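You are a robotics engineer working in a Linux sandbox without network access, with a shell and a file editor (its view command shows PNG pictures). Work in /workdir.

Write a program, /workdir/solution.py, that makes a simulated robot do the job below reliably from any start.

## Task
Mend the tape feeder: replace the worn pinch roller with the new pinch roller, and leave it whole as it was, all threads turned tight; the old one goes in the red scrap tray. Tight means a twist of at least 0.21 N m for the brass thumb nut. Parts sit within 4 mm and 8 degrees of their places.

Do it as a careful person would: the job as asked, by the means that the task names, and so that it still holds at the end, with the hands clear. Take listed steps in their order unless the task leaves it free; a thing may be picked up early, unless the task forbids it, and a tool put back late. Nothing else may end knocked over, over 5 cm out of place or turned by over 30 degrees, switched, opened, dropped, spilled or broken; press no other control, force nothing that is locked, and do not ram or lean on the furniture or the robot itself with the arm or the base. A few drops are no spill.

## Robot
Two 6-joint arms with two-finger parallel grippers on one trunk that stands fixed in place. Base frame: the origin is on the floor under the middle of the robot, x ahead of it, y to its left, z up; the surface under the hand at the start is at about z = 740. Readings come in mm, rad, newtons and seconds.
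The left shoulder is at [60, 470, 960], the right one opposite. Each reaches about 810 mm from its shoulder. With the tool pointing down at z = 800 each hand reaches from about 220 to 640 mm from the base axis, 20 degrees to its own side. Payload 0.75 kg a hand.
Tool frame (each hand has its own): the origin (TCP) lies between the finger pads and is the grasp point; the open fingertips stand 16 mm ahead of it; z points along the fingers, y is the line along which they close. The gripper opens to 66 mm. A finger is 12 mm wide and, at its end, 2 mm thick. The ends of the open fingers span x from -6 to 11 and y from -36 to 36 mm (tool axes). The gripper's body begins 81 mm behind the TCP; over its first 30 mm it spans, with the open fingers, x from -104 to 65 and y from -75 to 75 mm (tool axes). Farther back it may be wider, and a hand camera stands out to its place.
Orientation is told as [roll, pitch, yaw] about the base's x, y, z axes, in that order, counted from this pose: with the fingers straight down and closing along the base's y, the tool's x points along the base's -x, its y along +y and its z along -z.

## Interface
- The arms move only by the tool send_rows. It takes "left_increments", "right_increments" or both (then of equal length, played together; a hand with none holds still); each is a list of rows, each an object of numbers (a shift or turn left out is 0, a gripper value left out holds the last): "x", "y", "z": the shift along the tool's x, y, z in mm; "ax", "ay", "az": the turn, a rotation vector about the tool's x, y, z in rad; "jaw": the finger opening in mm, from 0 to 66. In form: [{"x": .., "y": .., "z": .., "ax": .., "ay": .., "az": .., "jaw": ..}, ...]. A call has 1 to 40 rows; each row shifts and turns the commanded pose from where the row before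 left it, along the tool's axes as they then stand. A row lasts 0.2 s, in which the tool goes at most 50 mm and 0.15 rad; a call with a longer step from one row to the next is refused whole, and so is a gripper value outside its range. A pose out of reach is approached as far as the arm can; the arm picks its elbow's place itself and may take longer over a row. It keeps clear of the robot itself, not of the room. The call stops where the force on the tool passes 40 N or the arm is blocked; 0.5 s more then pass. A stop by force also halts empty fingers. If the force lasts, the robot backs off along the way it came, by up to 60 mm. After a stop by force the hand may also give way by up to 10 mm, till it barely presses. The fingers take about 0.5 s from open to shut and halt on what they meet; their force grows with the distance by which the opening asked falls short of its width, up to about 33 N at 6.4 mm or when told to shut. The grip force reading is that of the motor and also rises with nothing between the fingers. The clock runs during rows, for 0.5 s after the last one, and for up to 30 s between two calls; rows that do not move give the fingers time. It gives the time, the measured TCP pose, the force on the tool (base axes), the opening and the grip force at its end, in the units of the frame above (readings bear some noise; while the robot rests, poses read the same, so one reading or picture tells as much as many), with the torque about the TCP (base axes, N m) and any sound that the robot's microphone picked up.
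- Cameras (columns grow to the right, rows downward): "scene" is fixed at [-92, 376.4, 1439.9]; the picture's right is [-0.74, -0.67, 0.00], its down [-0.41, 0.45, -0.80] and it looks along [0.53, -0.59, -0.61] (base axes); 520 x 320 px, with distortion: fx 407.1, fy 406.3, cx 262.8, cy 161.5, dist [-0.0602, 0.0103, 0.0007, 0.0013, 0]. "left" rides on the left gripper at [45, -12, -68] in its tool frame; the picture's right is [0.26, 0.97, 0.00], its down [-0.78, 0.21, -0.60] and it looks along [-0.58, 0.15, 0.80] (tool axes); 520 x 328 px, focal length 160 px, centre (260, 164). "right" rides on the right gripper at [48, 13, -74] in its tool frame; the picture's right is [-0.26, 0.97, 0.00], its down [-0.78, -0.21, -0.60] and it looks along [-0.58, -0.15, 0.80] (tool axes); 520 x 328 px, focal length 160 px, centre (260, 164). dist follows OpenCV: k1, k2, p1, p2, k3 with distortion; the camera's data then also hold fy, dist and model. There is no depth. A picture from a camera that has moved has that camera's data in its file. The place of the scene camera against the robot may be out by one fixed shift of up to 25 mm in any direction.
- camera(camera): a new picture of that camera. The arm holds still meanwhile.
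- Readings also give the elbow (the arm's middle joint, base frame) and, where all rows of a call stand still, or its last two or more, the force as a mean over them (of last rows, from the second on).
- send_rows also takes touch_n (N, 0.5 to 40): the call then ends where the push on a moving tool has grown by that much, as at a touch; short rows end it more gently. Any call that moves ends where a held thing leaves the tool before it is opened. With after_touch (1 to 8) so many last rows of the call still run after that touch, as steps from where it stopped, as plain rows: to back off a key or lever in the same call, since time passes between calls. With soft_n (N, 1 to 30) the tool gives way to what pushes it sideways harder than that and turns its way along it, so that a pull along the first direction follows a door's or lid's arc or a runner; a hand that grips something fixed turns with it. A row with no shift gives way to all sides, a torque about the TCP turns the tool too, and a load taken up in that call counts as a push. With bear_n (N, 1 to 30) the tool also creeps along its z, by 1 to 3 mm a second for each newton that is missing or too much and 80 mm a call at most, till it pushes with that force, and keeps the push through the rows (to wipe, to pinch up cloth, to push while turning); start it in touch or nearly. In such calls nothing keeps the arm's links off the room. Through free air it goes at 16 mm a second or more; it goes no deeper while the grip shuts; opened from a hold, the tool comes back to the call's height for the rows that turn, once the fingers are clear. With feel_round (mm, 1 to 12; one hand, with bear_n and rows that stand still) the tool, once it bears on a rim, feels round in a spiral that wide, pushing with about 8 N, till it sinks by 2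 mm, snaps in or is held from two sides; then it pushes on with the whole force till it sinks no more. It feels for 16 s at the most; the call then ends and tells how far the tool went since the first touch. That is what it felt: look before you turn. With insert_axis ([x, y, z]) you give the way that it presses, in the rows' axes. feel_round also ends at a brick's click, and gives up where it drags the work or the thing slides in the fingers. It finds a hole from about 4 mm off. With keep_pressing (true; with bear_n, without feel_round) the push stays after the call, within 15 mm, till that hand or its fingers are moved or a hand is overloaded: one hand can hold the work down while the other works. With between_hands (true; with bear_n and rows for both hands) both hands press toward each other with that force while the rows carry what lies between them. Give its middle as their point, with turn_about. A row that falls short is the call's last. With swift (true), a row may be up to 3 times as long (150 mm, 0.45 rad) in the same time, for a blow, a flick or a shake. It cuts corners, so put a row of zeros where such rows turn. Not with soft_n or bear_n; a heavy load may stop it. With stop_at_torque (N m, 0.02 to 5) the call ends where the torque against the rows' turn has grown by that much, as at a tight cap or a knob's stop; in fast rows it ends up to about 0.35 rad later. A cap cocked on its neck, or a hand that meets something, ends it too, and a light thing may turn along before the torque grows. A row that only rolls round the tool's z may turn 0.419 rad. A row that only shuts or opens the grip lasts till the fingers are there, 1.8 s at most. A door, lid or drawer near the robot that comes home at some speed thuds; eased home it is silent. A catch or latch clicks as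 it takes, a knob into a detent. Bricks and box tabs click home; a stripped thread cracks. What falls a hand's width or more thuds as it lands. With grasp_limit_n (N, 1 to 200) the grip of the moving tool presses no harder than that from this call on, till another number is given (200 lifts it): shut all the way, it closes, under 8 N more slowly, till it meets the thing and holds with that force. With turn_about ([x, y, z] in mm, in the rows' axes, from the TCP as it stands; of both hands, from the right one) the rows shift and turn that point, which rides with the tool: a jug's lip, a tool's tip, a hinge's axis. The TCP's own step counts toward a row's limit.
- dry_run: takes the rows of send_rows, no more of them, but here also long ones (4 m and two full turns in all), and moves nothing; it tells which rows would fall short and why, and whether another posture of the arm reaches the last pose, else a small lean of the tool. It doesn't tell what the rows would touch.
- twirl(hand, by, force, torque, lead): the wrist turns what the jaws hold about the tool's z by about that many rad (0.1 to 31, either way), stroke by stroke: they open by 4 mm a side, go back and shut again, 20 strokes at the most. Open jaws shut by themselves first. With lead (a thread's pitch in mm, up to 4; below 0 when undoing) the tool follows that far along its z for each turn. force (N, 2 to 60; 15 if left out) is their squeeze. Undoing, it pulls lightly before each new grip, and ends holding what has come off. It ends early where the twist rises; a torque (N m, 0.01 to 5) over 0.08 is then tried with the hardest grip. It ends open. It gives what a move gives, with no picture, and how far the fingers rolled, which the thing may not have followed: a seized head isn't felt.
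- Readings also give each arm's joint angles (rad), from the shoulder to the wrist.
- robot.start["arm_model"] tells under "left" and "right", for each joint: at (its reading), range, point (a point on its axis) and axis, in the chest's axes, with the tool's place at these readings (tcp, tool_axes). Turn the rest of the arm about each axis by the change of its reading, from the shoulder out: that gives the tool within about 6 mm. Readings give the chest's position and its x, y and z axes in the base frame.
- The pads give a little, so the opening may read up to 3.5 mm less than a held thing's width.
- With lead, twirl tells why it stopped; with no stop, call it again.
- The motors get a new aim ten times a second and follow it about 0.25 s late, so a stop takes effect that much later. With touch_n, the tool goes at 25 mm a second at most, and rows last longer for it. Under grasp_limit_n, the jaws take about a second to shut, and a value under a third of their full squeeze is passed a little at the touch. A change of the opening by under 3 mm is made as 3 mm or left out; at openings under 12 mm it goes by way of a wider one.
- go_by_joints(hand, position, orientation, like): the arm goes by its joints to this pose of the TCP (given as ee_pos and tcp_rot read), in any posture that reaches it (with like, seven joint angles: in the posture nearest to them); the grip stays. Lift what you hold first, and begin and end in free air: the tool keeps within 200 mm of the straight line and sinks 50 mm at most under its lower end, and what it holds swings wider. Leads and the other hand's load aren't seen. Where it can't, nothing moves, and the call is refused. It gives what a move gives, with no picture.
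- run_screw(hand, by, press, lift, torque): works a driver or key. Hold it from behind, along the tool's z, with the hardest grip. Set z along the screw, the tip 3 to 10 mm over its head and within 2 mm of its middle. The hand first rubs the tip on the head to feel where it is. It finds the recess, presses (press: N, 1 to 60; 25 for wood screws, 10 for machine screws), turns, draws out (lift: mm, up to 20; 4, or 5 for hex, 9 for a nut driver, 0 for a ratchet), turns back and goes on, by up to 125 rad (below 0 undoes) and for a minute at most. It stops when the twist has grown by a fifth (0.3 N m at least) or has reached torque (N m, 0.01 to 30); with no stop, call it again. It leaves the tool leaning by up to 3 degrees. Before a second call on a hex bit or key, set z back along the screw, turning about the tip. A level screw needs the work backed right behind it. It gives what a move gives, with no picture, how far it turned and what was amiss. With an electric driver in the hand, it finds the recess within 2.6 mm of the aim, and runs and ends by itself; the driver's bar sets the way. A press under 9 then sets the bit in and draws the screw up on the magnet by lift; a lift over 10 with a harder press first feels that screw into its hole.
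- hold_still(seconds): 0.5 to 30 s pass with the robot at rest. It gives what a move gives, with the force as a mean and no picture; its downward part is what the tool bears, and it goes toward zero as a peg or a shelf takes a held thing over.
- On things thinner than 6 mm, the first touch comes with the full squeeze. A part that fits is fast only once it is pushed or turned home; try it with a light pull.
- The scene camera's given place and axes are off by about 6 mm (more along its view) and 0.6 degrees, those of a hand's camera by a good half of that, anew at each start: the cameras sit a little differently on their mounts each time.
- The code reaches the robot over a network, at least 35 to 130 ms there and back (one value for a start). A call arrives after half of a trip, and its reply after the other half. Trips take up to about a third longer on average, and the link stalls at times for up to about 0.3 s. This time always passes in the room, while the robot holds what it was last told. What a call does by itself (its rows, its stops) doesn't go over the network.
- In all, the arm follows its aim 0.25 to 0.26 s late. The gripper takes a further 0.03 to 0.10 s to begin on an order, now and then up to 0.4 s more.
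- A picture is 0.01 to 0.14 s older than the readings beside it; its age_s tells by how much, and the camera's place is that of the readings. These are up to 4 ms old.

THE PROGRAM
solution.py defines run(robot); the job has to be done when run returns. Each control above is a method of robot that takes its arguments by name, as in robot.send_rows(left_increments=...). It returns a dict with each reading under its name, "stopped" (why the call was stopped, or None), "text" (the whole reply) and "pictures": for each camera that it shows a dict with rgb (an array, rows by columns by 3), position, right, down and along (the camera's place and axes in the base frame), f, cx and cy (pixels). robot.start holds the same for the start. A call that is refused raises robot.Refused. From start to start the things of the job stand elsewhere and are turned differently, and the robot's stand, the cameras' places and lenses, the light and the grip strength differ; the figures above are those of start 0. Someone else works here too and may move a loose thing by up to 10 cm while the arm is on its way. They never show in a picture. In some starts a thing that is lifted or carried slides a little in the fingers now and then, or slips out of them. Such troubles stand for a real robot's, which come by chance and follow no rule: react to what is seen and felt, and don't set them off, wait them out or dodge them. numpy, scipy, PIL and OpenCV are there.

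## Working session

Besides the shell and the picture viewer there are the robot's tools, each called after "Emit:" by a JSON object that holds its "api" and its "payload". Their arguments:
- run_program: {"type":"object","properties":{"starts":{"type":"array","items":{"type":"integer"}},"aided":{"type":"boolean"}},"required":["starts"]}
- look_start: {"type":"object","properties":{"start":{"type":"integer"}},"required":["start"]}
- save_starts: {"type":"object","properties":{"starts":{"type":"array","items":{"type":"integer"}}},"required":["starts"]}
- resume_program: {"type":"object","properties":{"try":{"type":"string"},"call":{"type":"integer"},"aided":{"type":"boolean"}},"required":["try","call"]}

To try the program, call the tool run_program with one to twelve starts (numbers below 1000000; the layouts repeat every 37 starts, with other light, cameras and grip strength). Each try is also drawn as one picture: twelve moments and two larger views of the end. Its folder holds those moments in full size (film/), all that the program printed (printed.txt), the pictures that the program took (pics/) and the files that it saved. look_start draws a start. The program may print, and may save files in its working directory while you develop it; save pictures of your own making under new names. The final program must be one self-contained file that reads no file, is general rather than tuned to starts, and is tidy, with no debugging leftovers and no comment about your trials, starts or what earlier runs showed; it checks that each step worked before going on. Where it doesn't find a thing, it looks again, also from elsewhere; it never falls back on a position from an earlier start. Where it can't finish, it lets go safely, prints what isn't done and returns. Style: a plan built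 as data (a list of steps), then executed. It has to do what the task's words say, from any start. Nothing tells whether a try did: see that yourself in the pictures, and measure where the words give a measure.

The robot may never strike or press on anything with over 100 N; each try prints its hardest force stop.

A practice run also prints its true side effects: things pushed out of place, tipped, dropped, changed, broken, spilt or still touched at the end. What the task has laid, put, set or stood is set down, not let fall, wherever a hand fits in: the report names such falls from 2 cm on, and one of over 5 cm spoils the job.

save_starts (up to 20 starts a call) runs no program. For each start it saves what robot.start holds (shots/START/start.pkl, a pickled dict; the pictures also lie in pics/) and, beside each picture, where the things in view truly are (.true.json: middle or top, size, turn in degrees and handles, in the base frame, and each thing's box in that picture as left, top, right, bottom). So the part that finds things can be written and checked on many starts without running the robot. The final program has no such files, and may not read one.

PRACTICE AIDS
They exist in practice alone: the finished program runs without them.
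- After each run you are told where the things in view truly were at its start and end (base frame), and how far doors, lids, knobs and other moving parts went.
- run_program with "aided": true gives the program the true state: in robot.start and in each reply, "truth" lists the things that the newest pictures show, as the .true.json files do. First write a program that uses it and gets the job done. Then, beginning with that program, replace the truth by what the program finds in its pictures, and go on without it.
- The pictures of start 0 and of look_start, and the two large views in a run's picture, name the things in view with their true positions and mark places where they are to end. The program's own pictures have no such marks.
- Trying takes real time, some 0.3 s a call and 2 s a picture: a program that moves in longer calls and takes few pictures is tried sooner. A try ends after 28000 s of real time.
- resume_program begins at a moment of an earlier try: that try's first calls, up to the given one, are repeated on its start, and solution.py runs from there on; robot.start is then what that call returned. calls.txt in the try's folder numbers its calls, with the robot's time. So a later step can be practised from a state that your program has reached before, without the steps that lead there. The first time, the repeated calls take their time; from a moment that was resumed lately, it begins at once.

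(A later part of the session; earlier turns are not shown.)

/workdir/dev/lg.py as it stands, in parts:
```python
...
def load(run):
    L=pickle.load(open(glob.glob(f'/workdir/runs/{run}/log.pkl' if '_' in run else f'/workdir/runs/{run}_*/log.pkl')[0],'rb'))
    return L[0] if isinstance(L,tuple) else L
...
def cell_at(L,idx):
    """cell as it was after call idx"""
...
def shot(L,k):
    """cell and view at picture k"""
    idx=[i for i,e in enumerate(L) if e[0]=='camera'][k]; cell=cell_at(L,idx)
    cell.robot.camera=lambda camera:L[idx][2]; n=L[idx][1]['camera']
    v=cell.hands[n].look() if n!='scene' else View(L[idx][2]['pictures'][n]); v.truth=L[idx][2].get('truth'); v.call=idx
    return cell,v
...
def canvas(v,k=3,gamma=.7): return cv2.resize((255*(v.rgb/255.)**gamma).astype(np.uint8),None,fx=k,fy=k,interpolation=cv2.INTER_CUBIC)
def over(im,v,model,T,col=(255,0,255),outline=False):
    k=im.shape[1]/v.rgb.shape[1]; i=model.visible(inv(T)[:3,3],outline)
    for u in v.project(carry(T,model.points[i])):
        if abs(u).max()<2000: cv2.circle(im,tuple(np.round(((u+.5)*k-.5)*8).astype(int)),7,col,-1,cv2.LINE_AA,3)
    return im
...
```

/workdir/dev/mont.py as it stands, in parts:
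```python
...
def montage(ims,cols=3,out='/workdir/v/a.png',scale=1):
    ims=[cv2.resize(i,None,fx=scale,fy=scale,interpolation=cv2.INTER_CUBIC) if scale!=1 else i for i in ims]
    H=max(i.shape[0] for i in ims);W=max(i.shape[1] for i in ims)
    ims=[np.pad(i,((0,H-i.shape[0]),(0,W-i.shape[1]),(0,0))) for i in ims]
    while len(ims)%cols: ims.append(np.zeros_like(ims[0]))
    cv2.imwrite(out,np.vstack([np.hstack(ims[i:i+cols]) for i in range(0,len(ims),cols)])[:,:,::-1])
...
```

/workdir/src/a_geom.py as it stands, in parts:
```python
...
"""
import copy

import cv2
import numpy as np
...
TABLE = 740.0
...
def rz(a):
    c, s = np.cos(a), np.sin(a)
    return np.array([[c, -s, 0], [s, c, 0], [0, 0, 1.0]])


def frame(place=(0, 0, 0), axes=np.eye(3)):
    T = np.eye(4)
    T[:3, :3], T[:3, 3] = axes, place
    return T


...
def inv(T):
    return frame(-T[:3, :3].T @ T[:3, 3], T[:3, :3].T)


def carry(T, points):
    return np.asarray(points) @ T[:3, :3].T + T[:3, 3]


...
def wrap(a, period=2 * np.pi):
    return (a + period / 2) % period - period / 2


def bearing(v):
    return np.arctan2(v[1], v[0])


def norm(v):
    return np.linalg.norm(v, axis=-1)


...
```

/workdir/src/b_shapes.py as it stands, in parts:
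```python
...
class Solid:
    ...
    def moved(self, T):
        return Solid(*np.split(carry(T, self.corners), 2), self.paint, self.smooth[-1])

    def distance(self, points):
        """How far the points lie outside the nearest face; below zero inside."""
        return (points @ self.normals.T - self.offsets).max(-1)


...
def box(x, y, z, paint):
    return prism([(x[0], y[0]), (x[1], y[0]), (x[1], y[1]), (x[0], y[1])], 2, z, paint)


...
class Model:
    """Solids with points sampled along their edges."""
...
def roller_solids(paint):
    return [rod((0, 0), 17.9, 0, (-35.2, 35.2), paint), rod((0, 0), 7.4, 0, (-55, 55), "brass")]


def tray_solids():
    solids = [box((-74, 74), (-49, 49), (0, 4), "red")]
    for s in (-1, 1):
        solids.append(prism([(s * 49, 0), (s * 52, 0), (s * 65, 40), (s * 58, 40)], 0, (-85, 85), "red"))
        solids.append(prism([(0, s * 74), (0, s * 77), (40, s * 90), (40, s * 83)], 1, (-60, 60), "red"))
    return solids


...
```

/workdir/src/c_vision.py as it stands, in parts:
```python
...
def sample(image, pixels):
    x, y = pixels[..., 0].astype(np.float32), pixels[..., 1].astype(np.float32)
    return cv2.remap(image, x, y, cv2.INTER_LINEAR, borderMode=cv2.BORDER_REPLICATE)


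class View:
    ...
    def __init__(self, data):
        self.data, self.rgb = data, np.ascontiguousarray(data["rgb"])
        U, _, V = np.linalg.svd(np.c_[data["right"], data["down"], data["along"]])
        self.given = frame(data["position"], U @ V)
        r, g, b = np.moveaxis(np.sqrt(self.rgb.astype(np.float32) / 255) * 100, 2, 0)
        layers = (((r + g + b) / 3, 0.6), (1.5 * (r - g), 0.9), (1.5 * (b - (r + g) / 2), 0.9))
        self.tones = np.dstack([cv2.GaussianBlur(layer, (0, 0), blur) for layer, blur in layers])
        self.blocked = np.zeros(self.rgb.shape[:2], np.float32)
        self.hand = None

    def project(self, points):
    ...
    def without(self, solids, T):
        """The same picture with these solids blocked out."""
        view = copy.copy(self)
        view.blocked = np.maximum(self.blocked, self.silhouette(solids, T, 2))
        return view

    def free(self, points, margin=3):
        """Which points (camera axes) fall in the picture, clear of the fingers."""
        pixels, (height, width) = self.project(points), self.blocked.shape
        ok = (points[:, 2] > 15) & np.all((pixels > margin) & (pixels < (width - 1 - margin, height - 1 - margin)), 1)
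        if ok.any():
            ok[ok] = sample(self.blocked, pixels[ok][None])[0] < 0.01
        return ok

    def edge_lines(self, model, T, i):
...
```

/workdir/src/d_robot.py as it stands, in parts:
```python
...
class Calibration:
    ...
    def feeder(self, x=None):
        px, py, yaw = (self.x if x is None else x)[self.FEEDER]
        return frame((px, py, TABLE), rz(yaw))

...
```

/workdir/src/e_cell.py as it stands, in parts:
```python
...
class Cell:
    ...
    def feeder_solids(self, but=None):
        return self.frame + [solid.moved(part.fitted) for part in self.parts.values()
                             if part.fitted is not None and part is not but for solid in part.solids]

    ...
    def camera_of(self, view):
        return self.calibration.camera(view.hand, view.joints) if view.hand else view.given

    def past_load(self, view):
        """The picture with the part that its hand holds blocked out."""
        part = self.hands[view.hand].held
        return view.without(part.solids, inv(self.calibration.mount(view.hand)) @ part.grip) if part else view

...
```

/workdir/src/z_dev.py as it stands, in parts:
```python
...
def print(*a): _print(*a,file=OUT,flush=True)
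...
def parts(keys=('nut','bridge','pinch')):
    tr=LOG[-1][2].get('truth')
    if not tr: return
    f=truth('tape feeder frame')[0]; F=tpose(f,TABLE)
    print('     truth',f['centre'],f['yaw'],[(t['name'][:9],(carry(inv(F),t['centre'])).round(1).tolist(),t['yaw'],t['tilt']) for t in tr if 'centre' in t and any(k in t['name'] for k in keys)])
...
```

View /workdir/v/a.png

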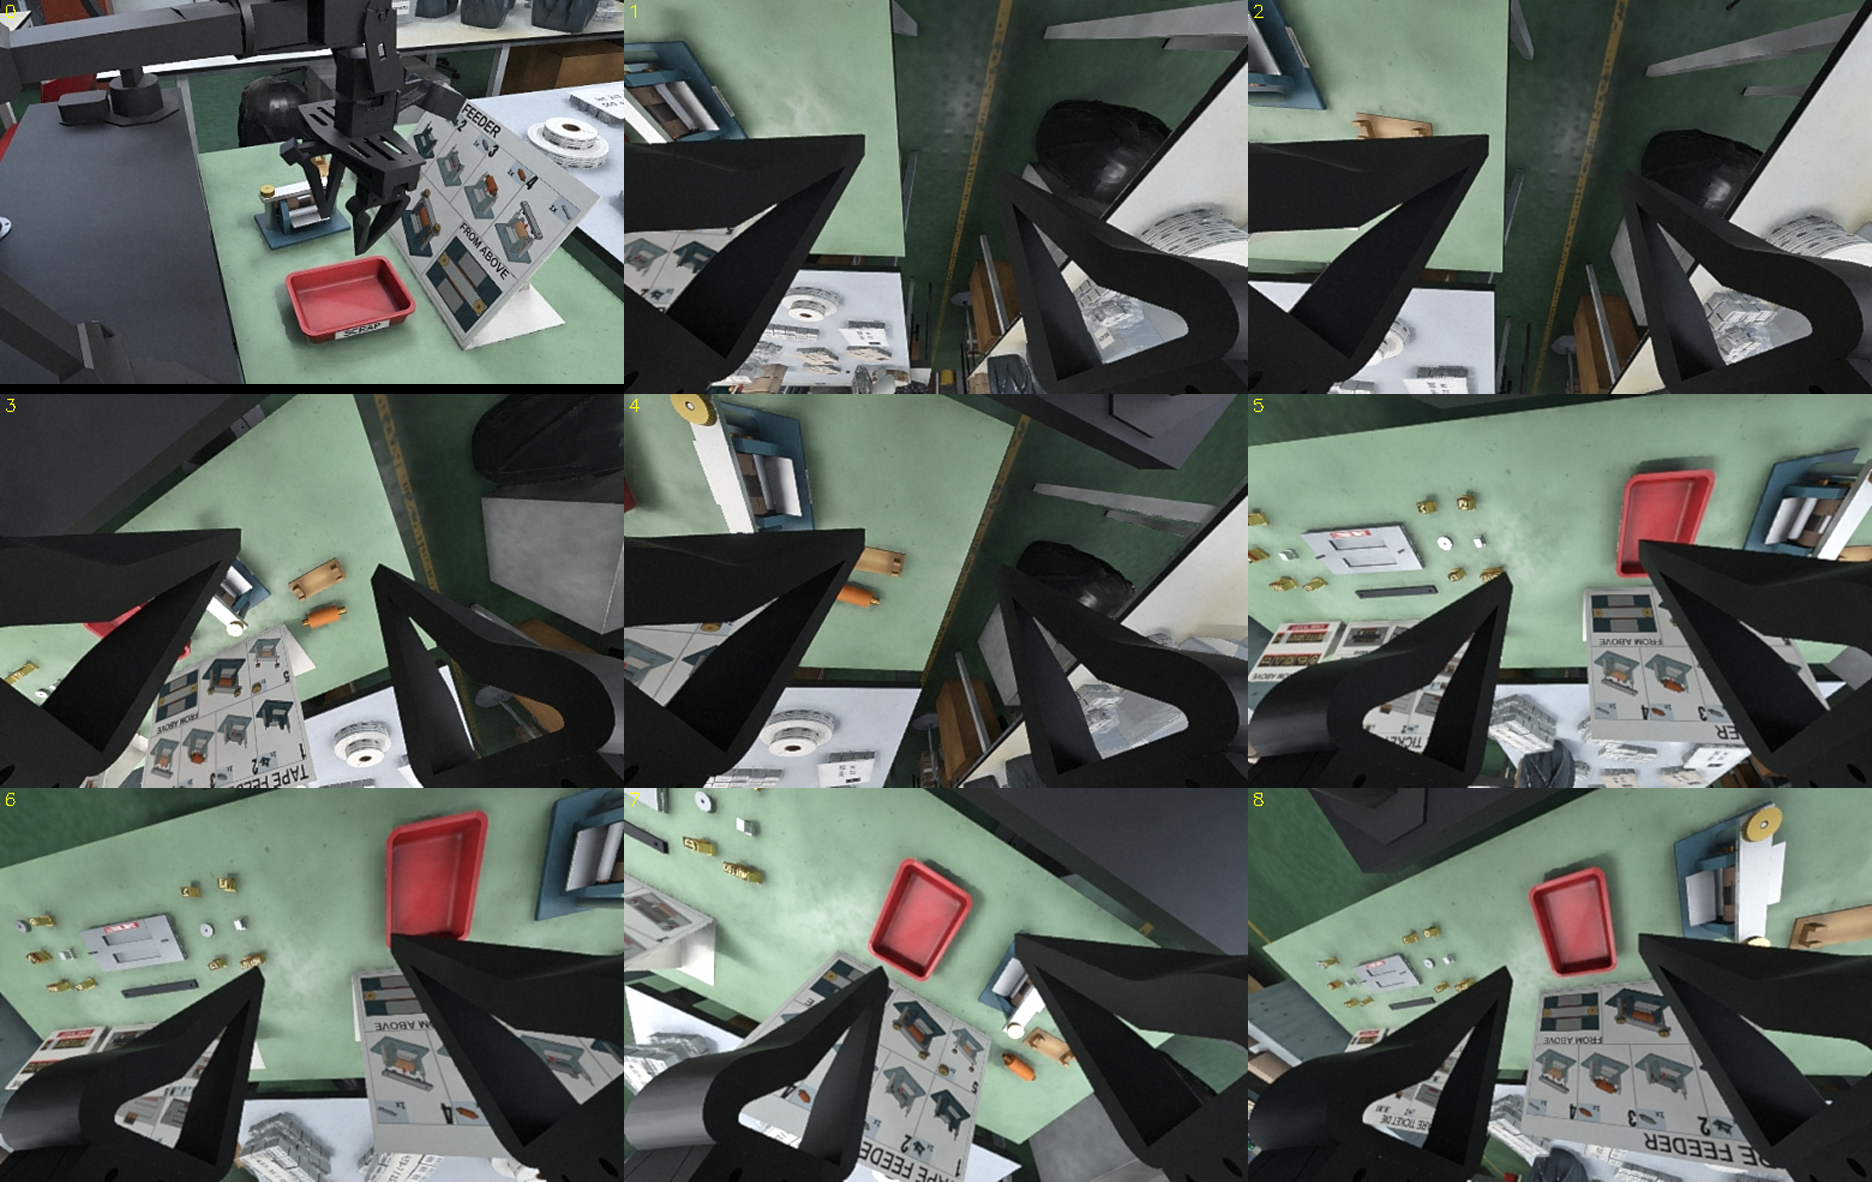

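```bash
cd /workdir && cat > dev/paints.py <<'EOF'
from lg import *
from plot import *
rng=np.random.default_rng(0)
def tpose(t,z=None): return frame([*t['centre'][:2],t['centre'][2] if z is None else z],rz(np.radians(t['yaw'])))
def logc(rgb):
    r,g,b=np.moveaxis(np.log(cv2.GaussianBlur(rgb.astype(np.float32),(0,0),.7)+8),2,0); return np.dstack([r-g,b-g,(r+g+b)/3])
def table_colour(c):
    m=(c[...,0]<-.06)&(c[...,1]<-.05)&(c[...,2]>np.log(95))
    return np.median(c[m],0),m.mean()
def inner(s,n=60):
    w=rng.dirichlet(np.ones(len(s.corners))*.15,n); c=s.corners.mean(0); return c+(w@s.corners-c)*.8
def first_hit(solids,P,eye):
    rays=(P-eye)/norm(P-eye)[:,None]; best=np.full(len(P),1e9); who=np.full(len(P),-1)
    for i,s in enumerate(solids):
        rate=rays@s.normals.T; t=(s.offsets-eye@s.normals.T)/np.where(abs(rate)<1e-9,1e-9,rate)
        a,b=np.where(rate<0,t,-1e9).max(1),np.where(rate>=0,t,1e9).min(1); h=(b>a)&(a<best); best[h]=a[h]; who[h]=i
    return who
def views(run,ks=None,final=True):
    L=load(run); n=sum(e[0]=='camera' for e in L); end=cell_at(L,len(L)-1); T={}
    for k in range(n):
        c,v=shot(L,k)
        for t in v.truth or []:
            if 'centre' in t: T[t['name']]=t
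        if v.hand and (ks is None or k in ks): yield (end if final else c),v,T,k
if __name__=='__main__':
    D={}; tabs=[]
    for run in sorted(glob.glob('/workdir/runs/015_*')):
        run=run.split('/')[-1]; V=list(views(run))
        for c,v,T,k in V:
            C=logc(v.rgb); t,share=table_colour(C); tabs.append((*t,share,int(run.split('start')[1]),v.hand=='left')); cam=c.camera_of(v)
            S=[s.moved(c.calibration.feeder()) for s in c.feeder_solids()]+[s.moved(tpose(T['red scrap tray'],TABLE)) for s in tray_solids()]+[s.moved(tpose(T['new pinch roller'])) for s in roller_solids('orange')]+[box((-60,60),(-25,25),(0,8),'wood').moved(tpose(T['roller rest'],TABLE))]
            P=np.vstack([inner(s,int(np.clip(np.ptp(s.corners,axis=0).prod()**(2/3)/40,3,60))) for s in S]); who=first_hit(S,P,cam[:3,3]); Q=carry(inv(cam),P); ok=v.free(Q)&(who>=0)
            if ok.any():
                X=sample(C,v.project(Q[ok])[None])[0]-t
                for x,w in zip(X,who[ok]): D.setdefault(S[w].paint,[]).append(x)
    tabs=np.array(tabs)
    for s in np.unique(tabs[:,4]):
        for h in (0,1):
            x=tabs[(tabs[:,4]==s)&(tabs[:,5]==h)]; print(int(s),h,x[:,:3].mean(0).round(3),x[:,:3].std(0).round(3),x[:,3].min().round(2))
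    for p,X in D.items(): X=np.array(X); print(p,len(X),*[np.percentile(X[:,j],[10,25,50,75,90]) for j in range(3)])
    pickle.dump(D,open('/tmp/D.pkl','wb'))
EOF
cd dev && time python3 paints.py; cat plot.py
```

```text
37 0 [-0.16 -0.14  5.05] [0.   0.01 0.05] 0.22
37 1 [-0.15 -0.15  5.02] [0.   0.01 0.05] 0.14
38 0 [-0.12 -0.15  5.32] [0.01 0.01 0.04] 0.2
38 1 [-0.19 -0.07  5.28] [0.01 0.   0.03] 0.16
39 0 [-0.13 -0.07  5.19] [0.01 0.   0.06] 0.16
39 1 [-0.17 -0.07  5.22] [0.01 0.01 0.04] 0.11
40 0 [-0.28 -0.06  4.95] [0.   0.   0.04] 0.02
40 1 [-0.15 -0.14  4.95] [0.01 0.01 0.06] 0.17
41 0 [-0.13 -0.12  5.14] [0.01 0.01 0.03] 0.23
41 1 [-0.13 -0.11  5.16] [0.01 0.01 0.03] 0.12
42 0 [-0.13 -0.14  5.06] [0.01 0.01 0.04] 0.24
42 1 [-0.15 -0.14  5.08] [0.01 0.   0.04] 0.17
43 0 [-0.19 -0.14  5.09] [0.01 0.01 0.04] 0.2
43 1 [-0.16 -0.14  5.05] [0.01 0.01 0.04] 0.22
44 0 [-0.24 -0.09  5.03] [0.01 0.01 0.04] 0.21
44 1 [-0.22 -0.09  5.06] [0.01 0.01 0.05] 0.15
45 0 [-0.14 -0.14  5.1 ] [0.01 0.01 0.04] 0.22
45 1 [-0.12 -0.11  5.03] [0.01 0.01 0.04] 0.24
46 0 [-0.22 -0.12  5.01] [0.01 0.01 0.05] 0.19
46 1 [-0.15 -0.23  4.99] [0.   0.01 0.05] 0.19
47 0 [-0.15 -0.16  4.84] [0.01 0.01 0.02] 0.18
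47 1 [-0.13 -0.2   4.93] [0.01 0.01 0.05] 0.11
56 0 [-0.16 -0.18  5.01] [0.01 0.01 0.08] 0.1
56 1 [-0.16 -0.19  5.  ] [0.01 0.01 0.04] 0.15
blue 14905 [-0.24 -0.2  -0.15 -0.07  0.04] [0.17 0.21 0.24 0.26 0.28] [-1.4  -1.12 -0.88 -0.62 -0.4 ]
white 40523 [0.09 0.12 0.14 0.16 0.17] [0.08 0.12 0.15 0.16 0.18] [-0.42  0.07  0.29  0.41  0.48]
steel 3994 [-0.13 -0.08 -0.01  0.08  0.12] [0.03 0.07 0.14 0.19 0.21] [-1.49 -1.13 -0.76 -0.52 -0.34]
brown 8081 [0.09 0.13 0.17 0.22 0.27] [0.04 0.07 0.1  0.14 0.17] [-1.7  -1.46 -1.14 -0.83 -0.55]
brass 9764 [0.15 0.18 0.23 0.27 0.3 ] [-0.38 -0.32 -0.17  0.01  0.08] [-0.64 -0.33  0.07  0.31  0.43]
wood 3849 [0.26 0.29 0.33 0.36 0.4 ] [-0.28 -0.21 -0.16 -0.1  -0.05] [-0.71 -0.39 -0.16  0.01  0.1 ]
hole 1254 [0.14 0.17 0.19 0.23 0.26] [-0.19 -0.1   0.01  0.08  0.14] [-0.53 -0.2   0.1   0.29  0.4 ]
red 23281 [0.62 0.77 0.95 1.2  1.38] [0.11 0.15 0.17 0.2  0.22] [-1.32 -1.09 -0.63 -0.29 -0.12]
orange 12380 [0.47 0.58 0.63 0.67 0.7 ] [-0.52 -0.49 -0.45 -0.42 -0.39] [-0.56 -0.43 -0.27 -0.14 -0.08]
import cv2,numpy as np
class Fig:
    def __init__(s,rows,cols,w=380,h=200): s.w,s.h=w,h; s.cols=cols; s.im=np.full((rows*h,cols*w,3),255,np.uint8)
    def sc(s,k,x,y,col,xr,yr,title='',line=False,r=2):
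        x0,y0=k%s.cols*s.w,k//s.cols*s.h; im=s.im[y0:y0+s.h,x0:x0+s.w]
        X=lambda x:(np.asarray(x,float)-xr[0])/(xr[1]-xr[0])*(s.w-1); Y=lambda y:(yr[1]-np.asarray(y,float))/(yr[1]-yr[0])*(s.h-1)
        cv2.rectangle(im,(0,0),(s.w-1,s.h-1),(0,0,0),1)
        if yr[0]<0<yr[1]: cv2.line(im,(0,int(Y(0))),(s.w,int(Y(0))),(170,170,170),1)
        if xr[0]<0<xr[1]: cv2.line(im,(int(X(0)),0),(int(X(0)),s.h),(170,170,170),1)
        P=np.c_[X(x),Y(y)].clip(-1000,3000).astype(np.int32)
        if line: cv2.polylines(im,[P],False,col,1,cv2.LINE_AA)
        for p in P: cv2.circle(im,tuple(map(int,p)),r,col,-1)
        if title: cv2.putText(im,title+' y%s x%s'%(yr,xr),(3,12),0,.38,(0,0,0),1)
    def save(s,f='/workdir/v/a.png'): cv2.imwrite(f,s.im[:,:,::-1])
real	0m18.630s
user	0m18.320s
sys	0m0.402s
```

```bash
cd /workdir/src && cat > f_find.py <<'EOF'
# ----------------------------------------------------------------- finding

# Middle and spread of each paint against the table's, in log(red / green), log(blue / green) and log brightness.
PAINTS = {"table": ((0, 0, -0.2), (0.06, 0.06, 0.6)), "blue": ((-0.17, 0.24, -0.9), (0.18, 0.12, 0.7)),
          "white": ((0.14, 0.15, 0.2), (0.08, 0.08, 0.6)), "red": ((1.1, 0.17, -0.6), (0.6, 0.2, 1.0)),
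          "orange": ((0.68, -0.47, -0.3), (0.22, 0.22, 0.7)), "brown": ((0.27, 0.05, -0.8), (0.15, 0.14, 0.7)),
          "brass": ((0.24, -0.24, 0), (0.12, 0.28, 0.7))}
PITCH = 4.0
MAP = np.moveaxis(np.mgrid[140:760:PITCH, -660:660:PITCH], 0, -1)


def at_height(places, z):
    return np.concatenate([places, np.full((*places.shape[:-1], 1), z)], -1)


def hues(view):
    """The picture's colours against that of the table, which is its most common pale green."""
    r, g, b = np.moveaxis(np.log(cv2.GaussianBlur(view.rgb.astype(np.float32), (0, 0), 0.7) + 8), 2, 0)
    colours = np.dstack([r - g, b - g, (r + g + b) / 3])
    some, table = colours[::3, ::3].reshape(-1, 3), np.array([-0.17, -0.13, 5.05])
    for spread in (0.07, 0.06, 0.05, 0.04, 0.03, 0.03):
        weights = np.exp(-0.5 * norm((some - table) / (spread, spread, 0.25)) ** 2) + 1e-30
        table = weights @ some / weights.sum()
    return (colours - table).astype(np.float32)


def likeness(colours, paint):
    middle, spread = PAINTS[paint]
    return (1 / (1 + norm((colours - middle) / spread) ** 6)).astype(np.float32)


class Overhead:
    """A picture laid over the table's map."""

    def __init__(self, cell, view, known=()):
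        self.into_camera, self.hues, self.layers = inv(cell.camera_of(view)), hues(view), {}
        for solids, T in known:
            view = view.without(solids, self.into_camera @ T)
        self.view = cell.past_load(view)

    def layer(self, paint, z):
        """For the points of the map at this height: how well they match the paint, and whether they are seen."""
        if z not in self.layers:
            points = carry(self.into_camera, at_height(MAP, z))
            seen = self.view.free(points.reshape(-1, 3)[::1], 1).reshape(MAP.shape[:2])
            self.layers[z] = sample(self.hues, self.view.project(points)), seen.astype(np.float32)
        colours, seen = self.layers[z]
        return np.dstack([likeness(colours, paint) * seen, seen])


def top_view(solids, yaw):
    """The patches that a thing shows from above, by paint and height, and a rim around them."""
    places = np.moveaxis(np.mgrid[-31:32, -31:32], 0, -1) * PITCH @ rz(yaw)[:2, :2]
    patches, covered = {}, np.zeros(places.shape[:2], bool)
    for solid in sorted(solids, key=lambda solid: -solid.corners[:, 2].max()):
        z = solid.corners[:, 2].mean()
        patch = (solid.distance(at_height(places, z)) < 0) & ~covered
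        covered |= patch
        if solid.paint in PAINTS and patch.any():
            key = solid.paint, 5 * round(z / 5)
            patches[key] = patches.get(key, 0) + patch.astype(np.float32)
    gap = cv2.distanceTransform(np.uint8(~covered), cv2.DIST_L2, 3)
    return patches, np.float32((gap > 1) & (gap < 4.5))


def search(overheads, solids, height, count=3):
    """The poses in which a thing at this height looks most like the pictures, with their scores."""
    layers = {}

    def share(patches):
        for paint, z in patches.keys() - layers.keys():
            layers[paint, z] = sum(overhead.layer(paint, height + z) for overhead in overheads)
        sums = sum(cv2.filter2D(layers[key], -1, patch, borderType=cv2.BORDER_CONSTANT) for key, patch in patches.items())
        return sums[..., 0] / np.maximum(sums[..., 1], 0.6 * sum(patch.sum() for patch in patches.values()))

    yaws, scores = np.arange(24) * np.pi / 24, []
    for yaw in yaws:
        patches, rim = top_view(solids, yaw)
        scores.append(share(patches) - share({max(patches, key=lambda key: patches[key].sum()): rim}))
    best, found = np.max(scores, 0), []
    for _ in range(count):
        i, j = np.unravel_index(best.argmax(), best.shape)
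        found.append((best[i, j], frame((*MAP[i, j], height), rz(yaws[np.argmax([s[i, j] for s in scores])]))))
        best[norm(MAP - MAP[i, j]) < 50] = -1
    return found
EOF
cd ../dev && cat > t_find.py <<'EOF'
from paints import *
import time
def err(P,t): return '%3.0f %3.0f'%(norm(P[:2,3]-t['centre'][:2]),abs(np.degrees(wrap(bearing(P[:3,0])-np.radians(t['yaw']),np.pi))))
for run in sorted(glob.glob('/workdir/runs/015_*')):
    run=run.split('/')[-1]; V=list(views(run)); c,_,T,_=V[-1]; raw=cell_at(load(run),22)
    t=time.time(); O=[Overhead(raw,v) for _,v,_,k in V[:8]]; f=search(O,raw.feeder_solids(),TABLE); t=time.time()-t
    print(run,'%.1fs'%t,'feeder fused',['%.2f %s'%(s,err(P,T['tape feeder frame'])) for s,P in f])
    print('    single',['%.2f %s'%(s,err(P,T['tape feeder frame'])) for o in O for s,P in search([o],raw.feeder_solids(),TABLE,1)])
    O=[Overhead(c,v,[(c.feeder_solids(),c.calibration.feeder())]) for _,v,_,k in V]
    print('    tray',['%.2f %s'%(s,err(P,T['red scrap tray'])) for s,P in search(O,tray_solids(),TABLE,2)],'roller',['%.2f %s'%(s,err(P,T['new pinch roller'])) for s,P in search(O,roller_solids('orange'),TABLE+18,2)],
      'none:',['%.2f'%search(O,p.solids,TABLE+p.foot,1)[0][0] for p in list(c.parts.values())[1:4]])
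EOF
time python3 t_find.py
```

```text
Traceback (most recent call last):
  File "/workdir/dev/t_find.py", line 6, in <module>
    t=time.time(); O=[Overhead(raw,v) for _,v,_,k in V[:8]]; f=search(O,raw.feeder_solids(),TABLE); t=time.time()-t
                                                               ~~~~~~^^^^^^^^^^^^^^^^^^^^^^^^^^^^^
  File "<string>", line 885, in search
  File "<string>", line 878, in share
  File "<string>", line 878, in <genexpr>
  File "<string>", line 851, in layer
  File "<string>", line 324, in free
  File "<string>", line 277, in sample
cv2.error: OpenCV(4.12.0) /io/opencv/modules/imgproc/src/imgwarp.cpp:1713: error: (-215:Assertion failed) dst.cols < SHRT_MAX && dst.rows < SHRT_MAX && src.cols < SHRT_MAX && src.rows < SHRT_MAX in function 'remap'


real	0m3.435s
user	0m2.765s
sys	0m0.203s
```

```bash
cd /workdir/src && python3 - <<'EOF'
p='c_vision.py'; s=open(p).read()
s=s.replace('''        ok = (points[:, 2] > 15) & np.all((pixels > margin) & (pixels < (width - 1 - margin, height - 1 - margin)), 1)
        if ok.any():
            ok[ok] = sample(self.blocked, pixels[ok][None])[0] < 0.01
        return ok
''','''        ok = (points[..., 2] > 15) & np.all((pixels > margin) & (pixels < (width - 1 - margin, height - 1 - margin)), -1)
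        columns, rows = np.round(pixels[ok]).astype(int).T
        ok[ok] = self.blocked[rows, columns] == 0
        return ok
''')
s=s.replace("np.zeros(self.rgb.shape[:2], np.float32)","np.zeros(self.rgb.shape[:2], np.uint8)")
open(p,'w').write(s)
p='f_find.py'; s=open(p).read()
s=s.replace("seen = self.view.free(points.reshape(-1, 3)[::1], 1).reshape(MAP.shape[:2])\n            self.layers[z] = sample(self.hues, self.view.project(points)), seen.astype(np.float32)","self.layers[z] = sample(self.hues, self.view.project(points)), np.float32(self.view.free(points, 1))")
open(p,'w').write(s)
EOF
cd ../dev; time python3 t_find.py
```

```text
015_start37 3.3s feeder fused ['0.47 387  13', '0.42 297  28', '0.41 402  13']
    single ['0.49  22   2', '0.29  22   5', '0.50 725  28', '0.64  17   2', '0.63 378   2', '0.55 345  78', '0.57  27   2', '0.64  27   2']
    tray ['0.48  42  84', '0.42  34  89'] roller ['0.70   7   5', '0.20 782  78'] none: ['0.64', '0.56', '0.20']
015_start38 3.4s feeder fused ['0.39  12   1', '0.37 272  46', '0.35 359  21']
    single ['0.28  19   1', '0.20  36  89', '0.38 289  53', '0.34   2   1', '0.51 259  31', '0.59 301  21', '0.58  15   1', '0.59  15   1']
    tray ['0.49  35  90', '0.41  71  90'] roller ['0.61   4   7', '0.16 121  38'] none: ['0.54', '0.38', '0.16']
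015_start39 2.0s feeder fused ['0.38 694  84', '0.32 703  38', '0.32 782  61']
    single ['0.29  31   8', '0.38  35   8', '0.36 378  81', '0.31  15   1', '0.41  25   1', '0.42 667   7', '0.35 657   8', '0.45  19   1']
    tray ['0.40  40  90', '0.28 112  83'] roller ['0.48   4   1', '0.17 152  31'] none: ['0.47', '0.58', '0.28']
015_start40 2.0s feeder fused ['0.53 335  79', '0.51 303  85', '0.50 272   5']
    single ['0.51  23   3', '0.34  22   3', '0.57 308  78', '0.51  14   3', '0.57 362  85', '0.47 364   5', '0.55   6   5', '0.70 274   5']
    tray ['0.50  34  90', '0.43  57  90'] roller ['0.75   5   3', '0.16 758  85'] none: ['0.65', '0.59', '0.17']
015_start41 2.0s feeder fused ['0.33  17   9', '0.28 294   6', '0.27 311   9']
    single ['0.28 270  13', '0.56  33   2', '0.48  19   2', '0.36 285  43', '0.23 392   2', '0.28  36   6', '0.55  16   2', '0.39  10   9']
    tray ['0.39  78  75', '0.38  43  90'] roller ['0.45   7   0', '0.38 195  30'] none: ['0.42', '0.54', '0.36']
015_start42 3.1s feeder fused ['0.46 835  75', '0.41 362  90', '0.39 343  90']
    single ['0.47  21   0', '0.55  21   0', '0.58  22   0', '0.52  19   0', '0.43 745  16', '0.46 758  30', '0.59 505  67', '0.49  19   0']
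    tray ['0.36  32  83', '0.32  21  15'] roller ['0.69   4   0', '0.14 877  30'] none: ['0.48', '0.54', '0.39']
015_start43 3.2s feeder fused ['0.71 937  80', '0.58 887  77', '0.52 381  77']
    single ['0.63 356  84', '0.59  25   2', '0.64  13   2', '0.66 364  88', '0.54 849  54', '0.61 875  70', '0.56 410  32', '0.58 800  88']
    tray ['0.44  43  90', '0.32  13   0'] roller ['0.72   6   5', '0.14  47  25'] none: ['0.53', '0.55', '0.25']
015_start44 2.7s feeder fused ['0.48 357  32', '0.44 297  85', '0.41 339  88']
    single ['0.18  80  88', '0.34  37   2', '0.49 350  13', '0.35 710   2', '0.55 402  13', '0.59 390  13', '0.62  17   2', '0.60 427  13']
    tray ['0.46  29  90', '0.38  69  90'] roller ['0.72   4   2', '0.16 809  55'] none: ['0.62', '0.56', '0.18']
015_start45 2.2s feeder fused ['0.55 777  87', '0.45 687  56', '0.44 298  56']
    single ['0.47 279  19', '0.58  13   4', '0.51 284  41', '0.54 284  56', '0.62 378  26', '0.50 668  63', '0.56  41   3', '0.63 338  49']
    tray ['0.43  32  90', '0.34  59  90'] roller ['0.44   3   1', '0.16 142  46'] none: ['0.54', '0.56', '0.25']
015_start46 1.9s feeder fused ['0.52 710  70', '0.48 330  51', '0.47 654  80']
    single ['0.47  50   5', '0.27  49   5', '0.53 428  80', '0.51  21   5', '0.56 347   5', '0.64 371  51', '0.60  11   5', '0.63 288  28']
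    tray ['0.41  34  90', '0.36  65  90'] roller ['0.67   5   3', '0.16 726  11'] none: ['0.64', '0.60', '0.16']
015_start47 1.9s feeder fused ['0.52 353  33', '0.44 310   2', '0.44 316  33']
    single ['0.51 358  20', '0.18  71  62', '0.57  20   5', '0.54 309  35', '0.43 249  18', '0.49  24   2', '0.59 287  70', '0.65 249  57']
    tray ['0.56  38  90', '0.40  66  90'] roller ['0.72   4   5', '0.27 789  48'] none: ['0.60', '0.61', '0.29']
015_start56 2.0s feeder fused ['0.57 660  41', '0.48 610  71', '0.48  12   4']
    single ['0.60 591  11', '0.59 601  64', '0.64 378  34', '0.60  11   4', '0.28 732  26', '0.24 724  11', '0.56 495  49', '0.39 710  63']
    tray ['0.44  25  83', '0.35 112  83'] roller ['0.73   1   2', '0.14 659  13'] none: ['0.49', '0.50', '0.16']
real	4m37.406s
user	4m36.823s
sys	0m0.583s
```

```bash
cd /workdir/dev && cat > t1.py <<'EOF'
from paints import *
V=list(views('015_start37')); ims=[]
print(V[-1][2]['red scrap tray'],V[-1][2]['roller rest'])
for i in (5,6,7):
    c,v,T,k=V[i]; im=canvas(v,2,1); over(im,v,Model(tray_solids(),3),inv(c.camera_of(v))@tpose(T['red scrap tray'],TABLE),(0,255,255)); ims.append(im)
O=[Overhead(c,v,[(c.feeder_solids(),c.calibration.feeder())]) for _,v,_,k in V]
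for p,z in (('red',20),('table',0),('blue',10)):
    if p=='blue': O=[Overhead(c,v) for _,v,_,k in V]
    s=sum(o.layer(p,TABLE+z) for o in O); m=np.uint8(255*s[...,0]/np.maximum(s[...,1],1e-3)); ims.append(cv2.resize(np.dstack([m,m,np.where(s[...,1]>0,m,120).astype(np.uint8)])[::-1,::-1],None,fx=3,fy=3,interpolation=0))
montage(ims,2,scale=.85)
EOF
python3 t1.py
```

```text
{'name': 'red scrap tray', 'centre': [378.0, -266.0, 760.0], 'size': [180.0, 130.0, 40.0], 'yaw': -1.0, 'tilt': 0, 'foot_top_z': [740.0, 780.0]} {'name': 'roller rest', 'centre': [475.0, 150.0, 755.0], 'size': [125.0, 55.0, 30.0], 'yaw': -90.0, 'tilt': 0, 'foot_top_z': [740.0, 770.0]}
```

View /workdir/v/a.png

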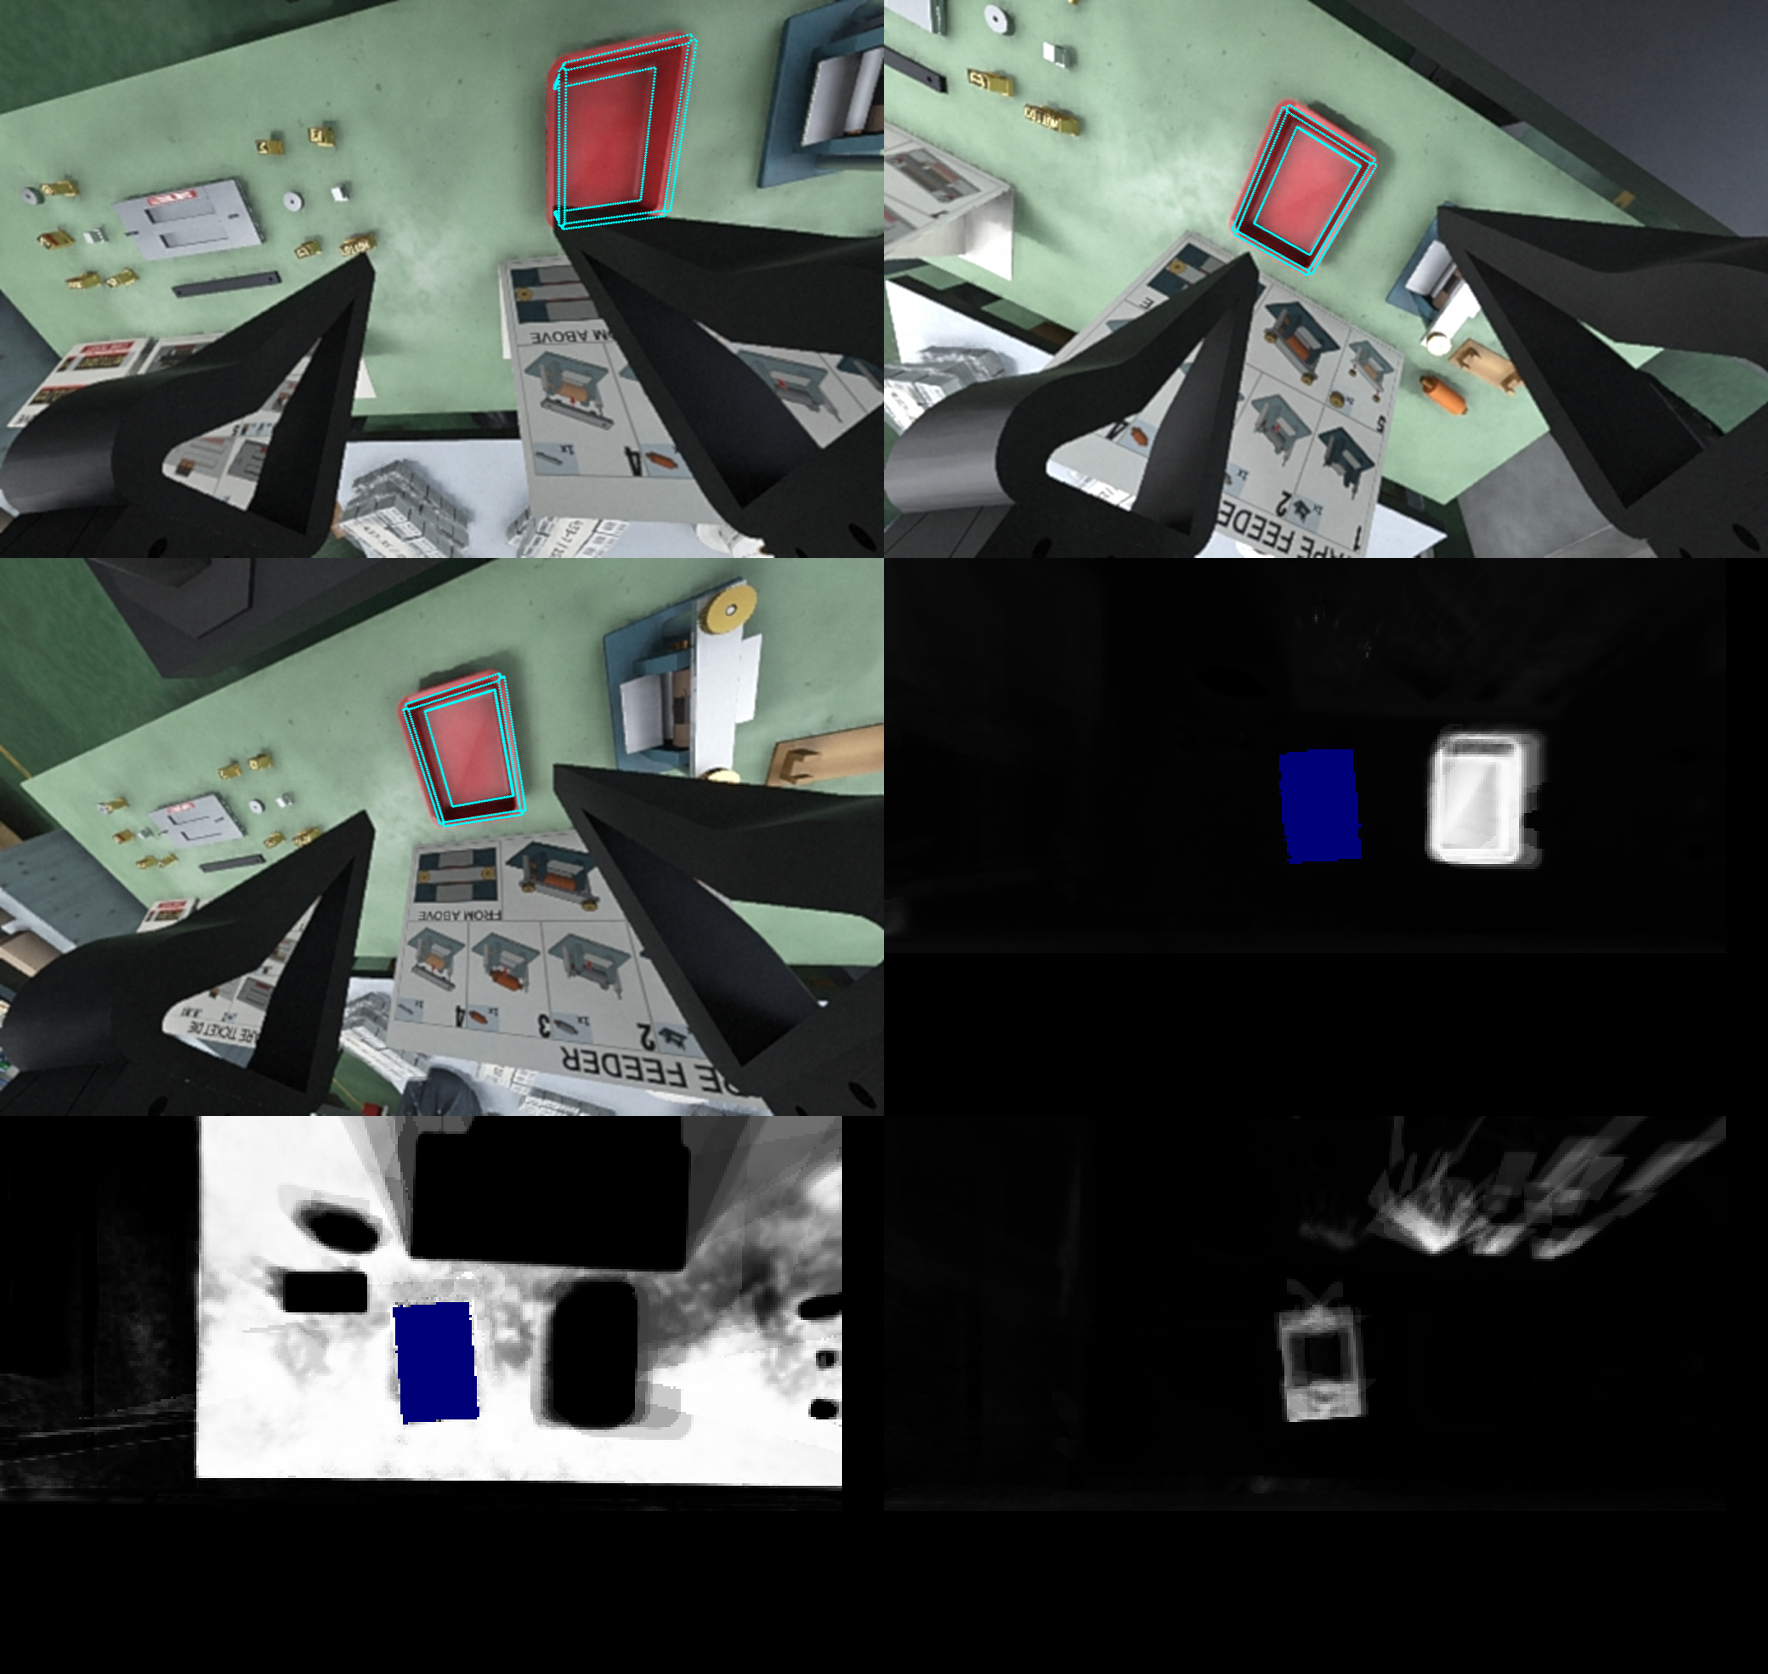

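```bash
cd /workdir/src && python3 - <<'EOF'
p='f_find.py'; s=open(p).read()
s=s[:s.index('def top_view')]+'''def bare_table(overheads):
    """How surely each point of the map shows bare table in some picture, and whether it is seen at all."""
    return np.max([overhead.layer("table", TABLE) for overhead in overheads], 0)


def top_view(solids, yaw):
    """The patches that a thing shows from above, by paint and height, and a rim around them."""
    places = np.moveaxis(np.mgrid[-31:32, -31:32], 0, -1) * PITCH @ rz(yaw)[:2, :2]
    patches, covered = {}, np.zeros(places.shape[:2], bool)
    for solid in sorted(solids, key=lambda solid: -solid.corners[:, 2].max()):
        z = solid.corners[:, 2].mean()
        patch = (solid.distance(at_height(places, z)) < 0) & ~covered
        covered |= patch
        if solid.paint in PAINTS and patch.any():
            levels = patches.setdefault(solid.paint, {})
            levels[5 * round(z / 5)] = levels.get(5 * round(z / 5), 0) + np.float32(patch)
    gap = cv2.distanceTransform(np.uint8(~covered), cv2.DIST_L2, 3)
    return patches, np.float32((gap > 1) & (gap < 5))


def share_of(pairs):
    """For each place of a thing, how much of these patches matches the layers that go with them."""
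    sums = sum(cv2.filter2D(layer, -1, patch, borderType=cv2.BORDER_CONSTANT) for layer, patch in pairs)
    area = sum(patch.sum() for _, patch in pairs)
    return np.maximum(sums[..., 0] / np.maximum(sums[..., 1], 0.6 * area), 0.01), area


def search(overheads, solids, height, allowed=True, count=3):
    """The poses in which a thing at this height looks most like the pictures, with their scores."""
    @functools.cache
    def layer(paint, z):
        return sum(overhead.layer(paint, height + z) for overhead in overheads)

    yaws, scores, bare = np.arange(24) * np.pi / 24, [], bare_table(overheads)
    for yaw in yaws:
        patches, rim = top_view(solids, yaw)
        shares, areas = zip(*[share_of([(layer(paint, z), patch) for z, patch in levels.items()])
                              for paint, levels in patches.items()])
        scores.append(np.exp(np.average(np.log(shares), 0, areas)) * share_of([(bare, rim)])[0] ** 0.5)
    best, found = np.max(scores, 0) * allowed, []
    for _ in range(count):
        i, j = np.unravel_index(best.argmax(), best.shape)
        found.append((best[i, j], frame((*MAP[i, j], height), rz(yaws[np.argmax([s[i, j] for s in scores])]))))
        best[norm(MAP - MAP[i, j]) < 50] = 0
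    return found
'''
s=s.replace('"table": ((0, 0, -0.2), (0.06, 0.06, 0.6))','"table": ((0.02, 0.02, -0.1), (0.1, 0.1, 0.65))')
open(p,'w').write(s)
p='a_geom.py'; s=open(p).read(); s=s.replace("import copy\n","import copy\nimport functools\n"); open(p,'w').write(s)
EOF
cd ../dev; cat > t_find.py <<'EOF'
from paints import *
import time
cv2.setNumThreads(1)
def err(P,t): return '%3.0f %2.0f'%(norm(P[:2,3]-t['centre'][:2]),abs(np.degrees(wrap(bearing(P[:3,0])-np.radians(t['yaw']),np.pi))))
def job(run):
    run=run.split('/')[-1]; V=list(views(run)); c,_,T,_=V[-1]; raw=cell_at(load(run),22); out=[]
    t=time.time(); O=[Overhead(raw,v) for _,v,_,k in V[:8]]; f=search(O,raw.feeder_solids(),TABLE,count=2); t=time.time()-t
    out.append((run,'%.1fs'%t,'feeder fused',['%.2f %s'%(s,err(P,T['tape feeder frame'])) for s,P in f],'per hand',['%.2f %s'%(s,err(P,T['tape feeder frame'])) for o in (O[:4],O[4:]) for s,P in search(o,raw.feeder_solids(),TABLE,count=2)]))
    O=[Overhead(c,v,[(c.feeder_solids(),c.calibration.feeder())]) for _,v,_,k in V]
    out.append(('    tray',['%.2f %s'%(s,err(P,T['red scrap tray'])) for s,P in search(O,tray_solids(),TABLE,count=1)],'roller',['%.2f %s'%(s,err(P,T['new pinch roller'])) for s,P in search(O,roller_solids('orange'),TABLE+18,count=2)]))
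    return out
from multiprocessing import Pool
for o in Pool(2).imap(job,sorted(glob.glob('/workdir/runs/015_*'))):
    for l in o: print(*l)
EOF
time OMP_NUM_THREADS=1 python3 t_find.py
```

```text
015_start37 2.8s feeder fused ['0.47  24  2', '0.26  32 28'] per hand ['0.44  18  2', '0.27  36 80', '0.51  31  2', '0.30  71 80']
    tray ['0.69  44 89'] roller ['0.58   8 10', '0.22  49 40']
015_start38 2.6s feeder fused ['0.45  10  7', '0.30 309 21'] per hand ['0.30  24  1', '0.23 450  8', '0.48   9  1', '0.27 302 21']
    tray ['0.63  50 90'] roller ['0.57  10  1', '0.20  47 44']
015_start39 1.9s feeder fused ['0.30  19  1', '0.25 358 76'] per hand ['0.28  28  8', '0.21 385 59', '0.38  24  1', '0.25 397  7']
    tray ['0.49  61 90'] roller ['0.46   4  1', '0.12  46 37']
015_start40 2.6s feeder fused ['0.38   6  5', '0.28  46 79'] per hand ['0.45  19  3', '0.28  71  5', '0.34   8 12', '0.27 198 56']
    tray ['0.67  38 90'] roller ['0.65   5  3', '0.19  47 48']
015_start41 1.9s feeder fused ['0.43  22  2', '0.21  59 84'] per hand ['0.39  19  2', '0.19  68 84', '0.44  20  2', '0.24  40 16']
    tray ['0.59  16  0'] roller ['0.43   7  8', '0.15  43 37']
015_start42 2.6s feeder fused ['0.38  17  0', '0.25 363  0'] per hand ['0.44  21  0', '0.24  43 44', '0.33  33  8', '0.28 358  8']
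    tray ['0.49  23  7'] roller ['0.63   4  0', '0.23  52 53']
015_start43 2.9s feeder fused ['0.50  13  2', '0.32  49 10'] per hand ['0.48  13  2', '0.25  50  2', '0.50  44  2', '0.23 270 39']
    tray ['0.55   9  7'] roller ['0.60   7  5', '0.21  48 32']
015_start44 2.6s feeder fused ['0.43  21  5', '0.32 401  5'] per hand ['0.31  24  2', '0.23 268 28', '0.49  19  2', '0.33 398 13']
    tray ['0.60  51 90'] roller ['0.61   4 13', '0.20  47 28']
015_start45 3.3s feeder fused ['0.39  33 11', '0.26 301 56'] per hand ['0.48  11  3', '0.26  55 41', '0.35  43  4', '0.28 332 49']
    tray ['0.58  27 90'] roller ['0.44   3  1', '0.11  47  7']
015_start46 3.0s feeder fused ['0.39  11  2', '0.26  47 80'] per hand ['0.41  39  2', '0.27  29  2', '0.45  12  2', '0.26  53 54']
    tray ['0.58  35 90'] roller ['0.54   5  5', '0.20  45 34']
015_start47 2.1s feeder fused ['0.41  11  2', '0.29 257 57'] per hand ['0.47  26  5', '0.24 248 12', '0.40  11  2', '0.25 242 50']
    tray ['0.71  51 90'] roller ['0.63   4  5', '0.18  51  2']
015_start56 2.7s feeder fused ['0.45  11  4', '0.28 382 41'] per hand ['0.46  11  4', '0.26 374 34', '0.23 478 19', '0.20 333 87']
    tray ['0.65  37  0'] roller ['0.65   5  2', '0.23  46 35']
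real	1m1.864s
user	1m55.317s
sys	0m1.236s
```

```bash
cd /workdir/dev && cat > t1.py <<'EOF'
from paints import *
V=list(views('015_start37')); c,_,T,_=V[-1]
O=[Overhead(c,v,[(c.feeder_solids(),c.calibration.feeder())]) for _,v,_,k in V]
p,rim=top_view(tray_solids(),0); ims=[np.uint8(255*np.dstack([p['red'][0],p['red'][20],rim]))]
b=bare_table(O); ims=[cv2.resize(ims[0],None,fx=6,fy=6,interpolation=0),cv2.resize(np.uint8(255*np.dstack([b[...,0],b[...,0],b[...,1]])),None,fx=3,fy=3,interpolation=0)]
montage(ims,2)
EOF
python3 t1.py
```

```text
(no output)
```

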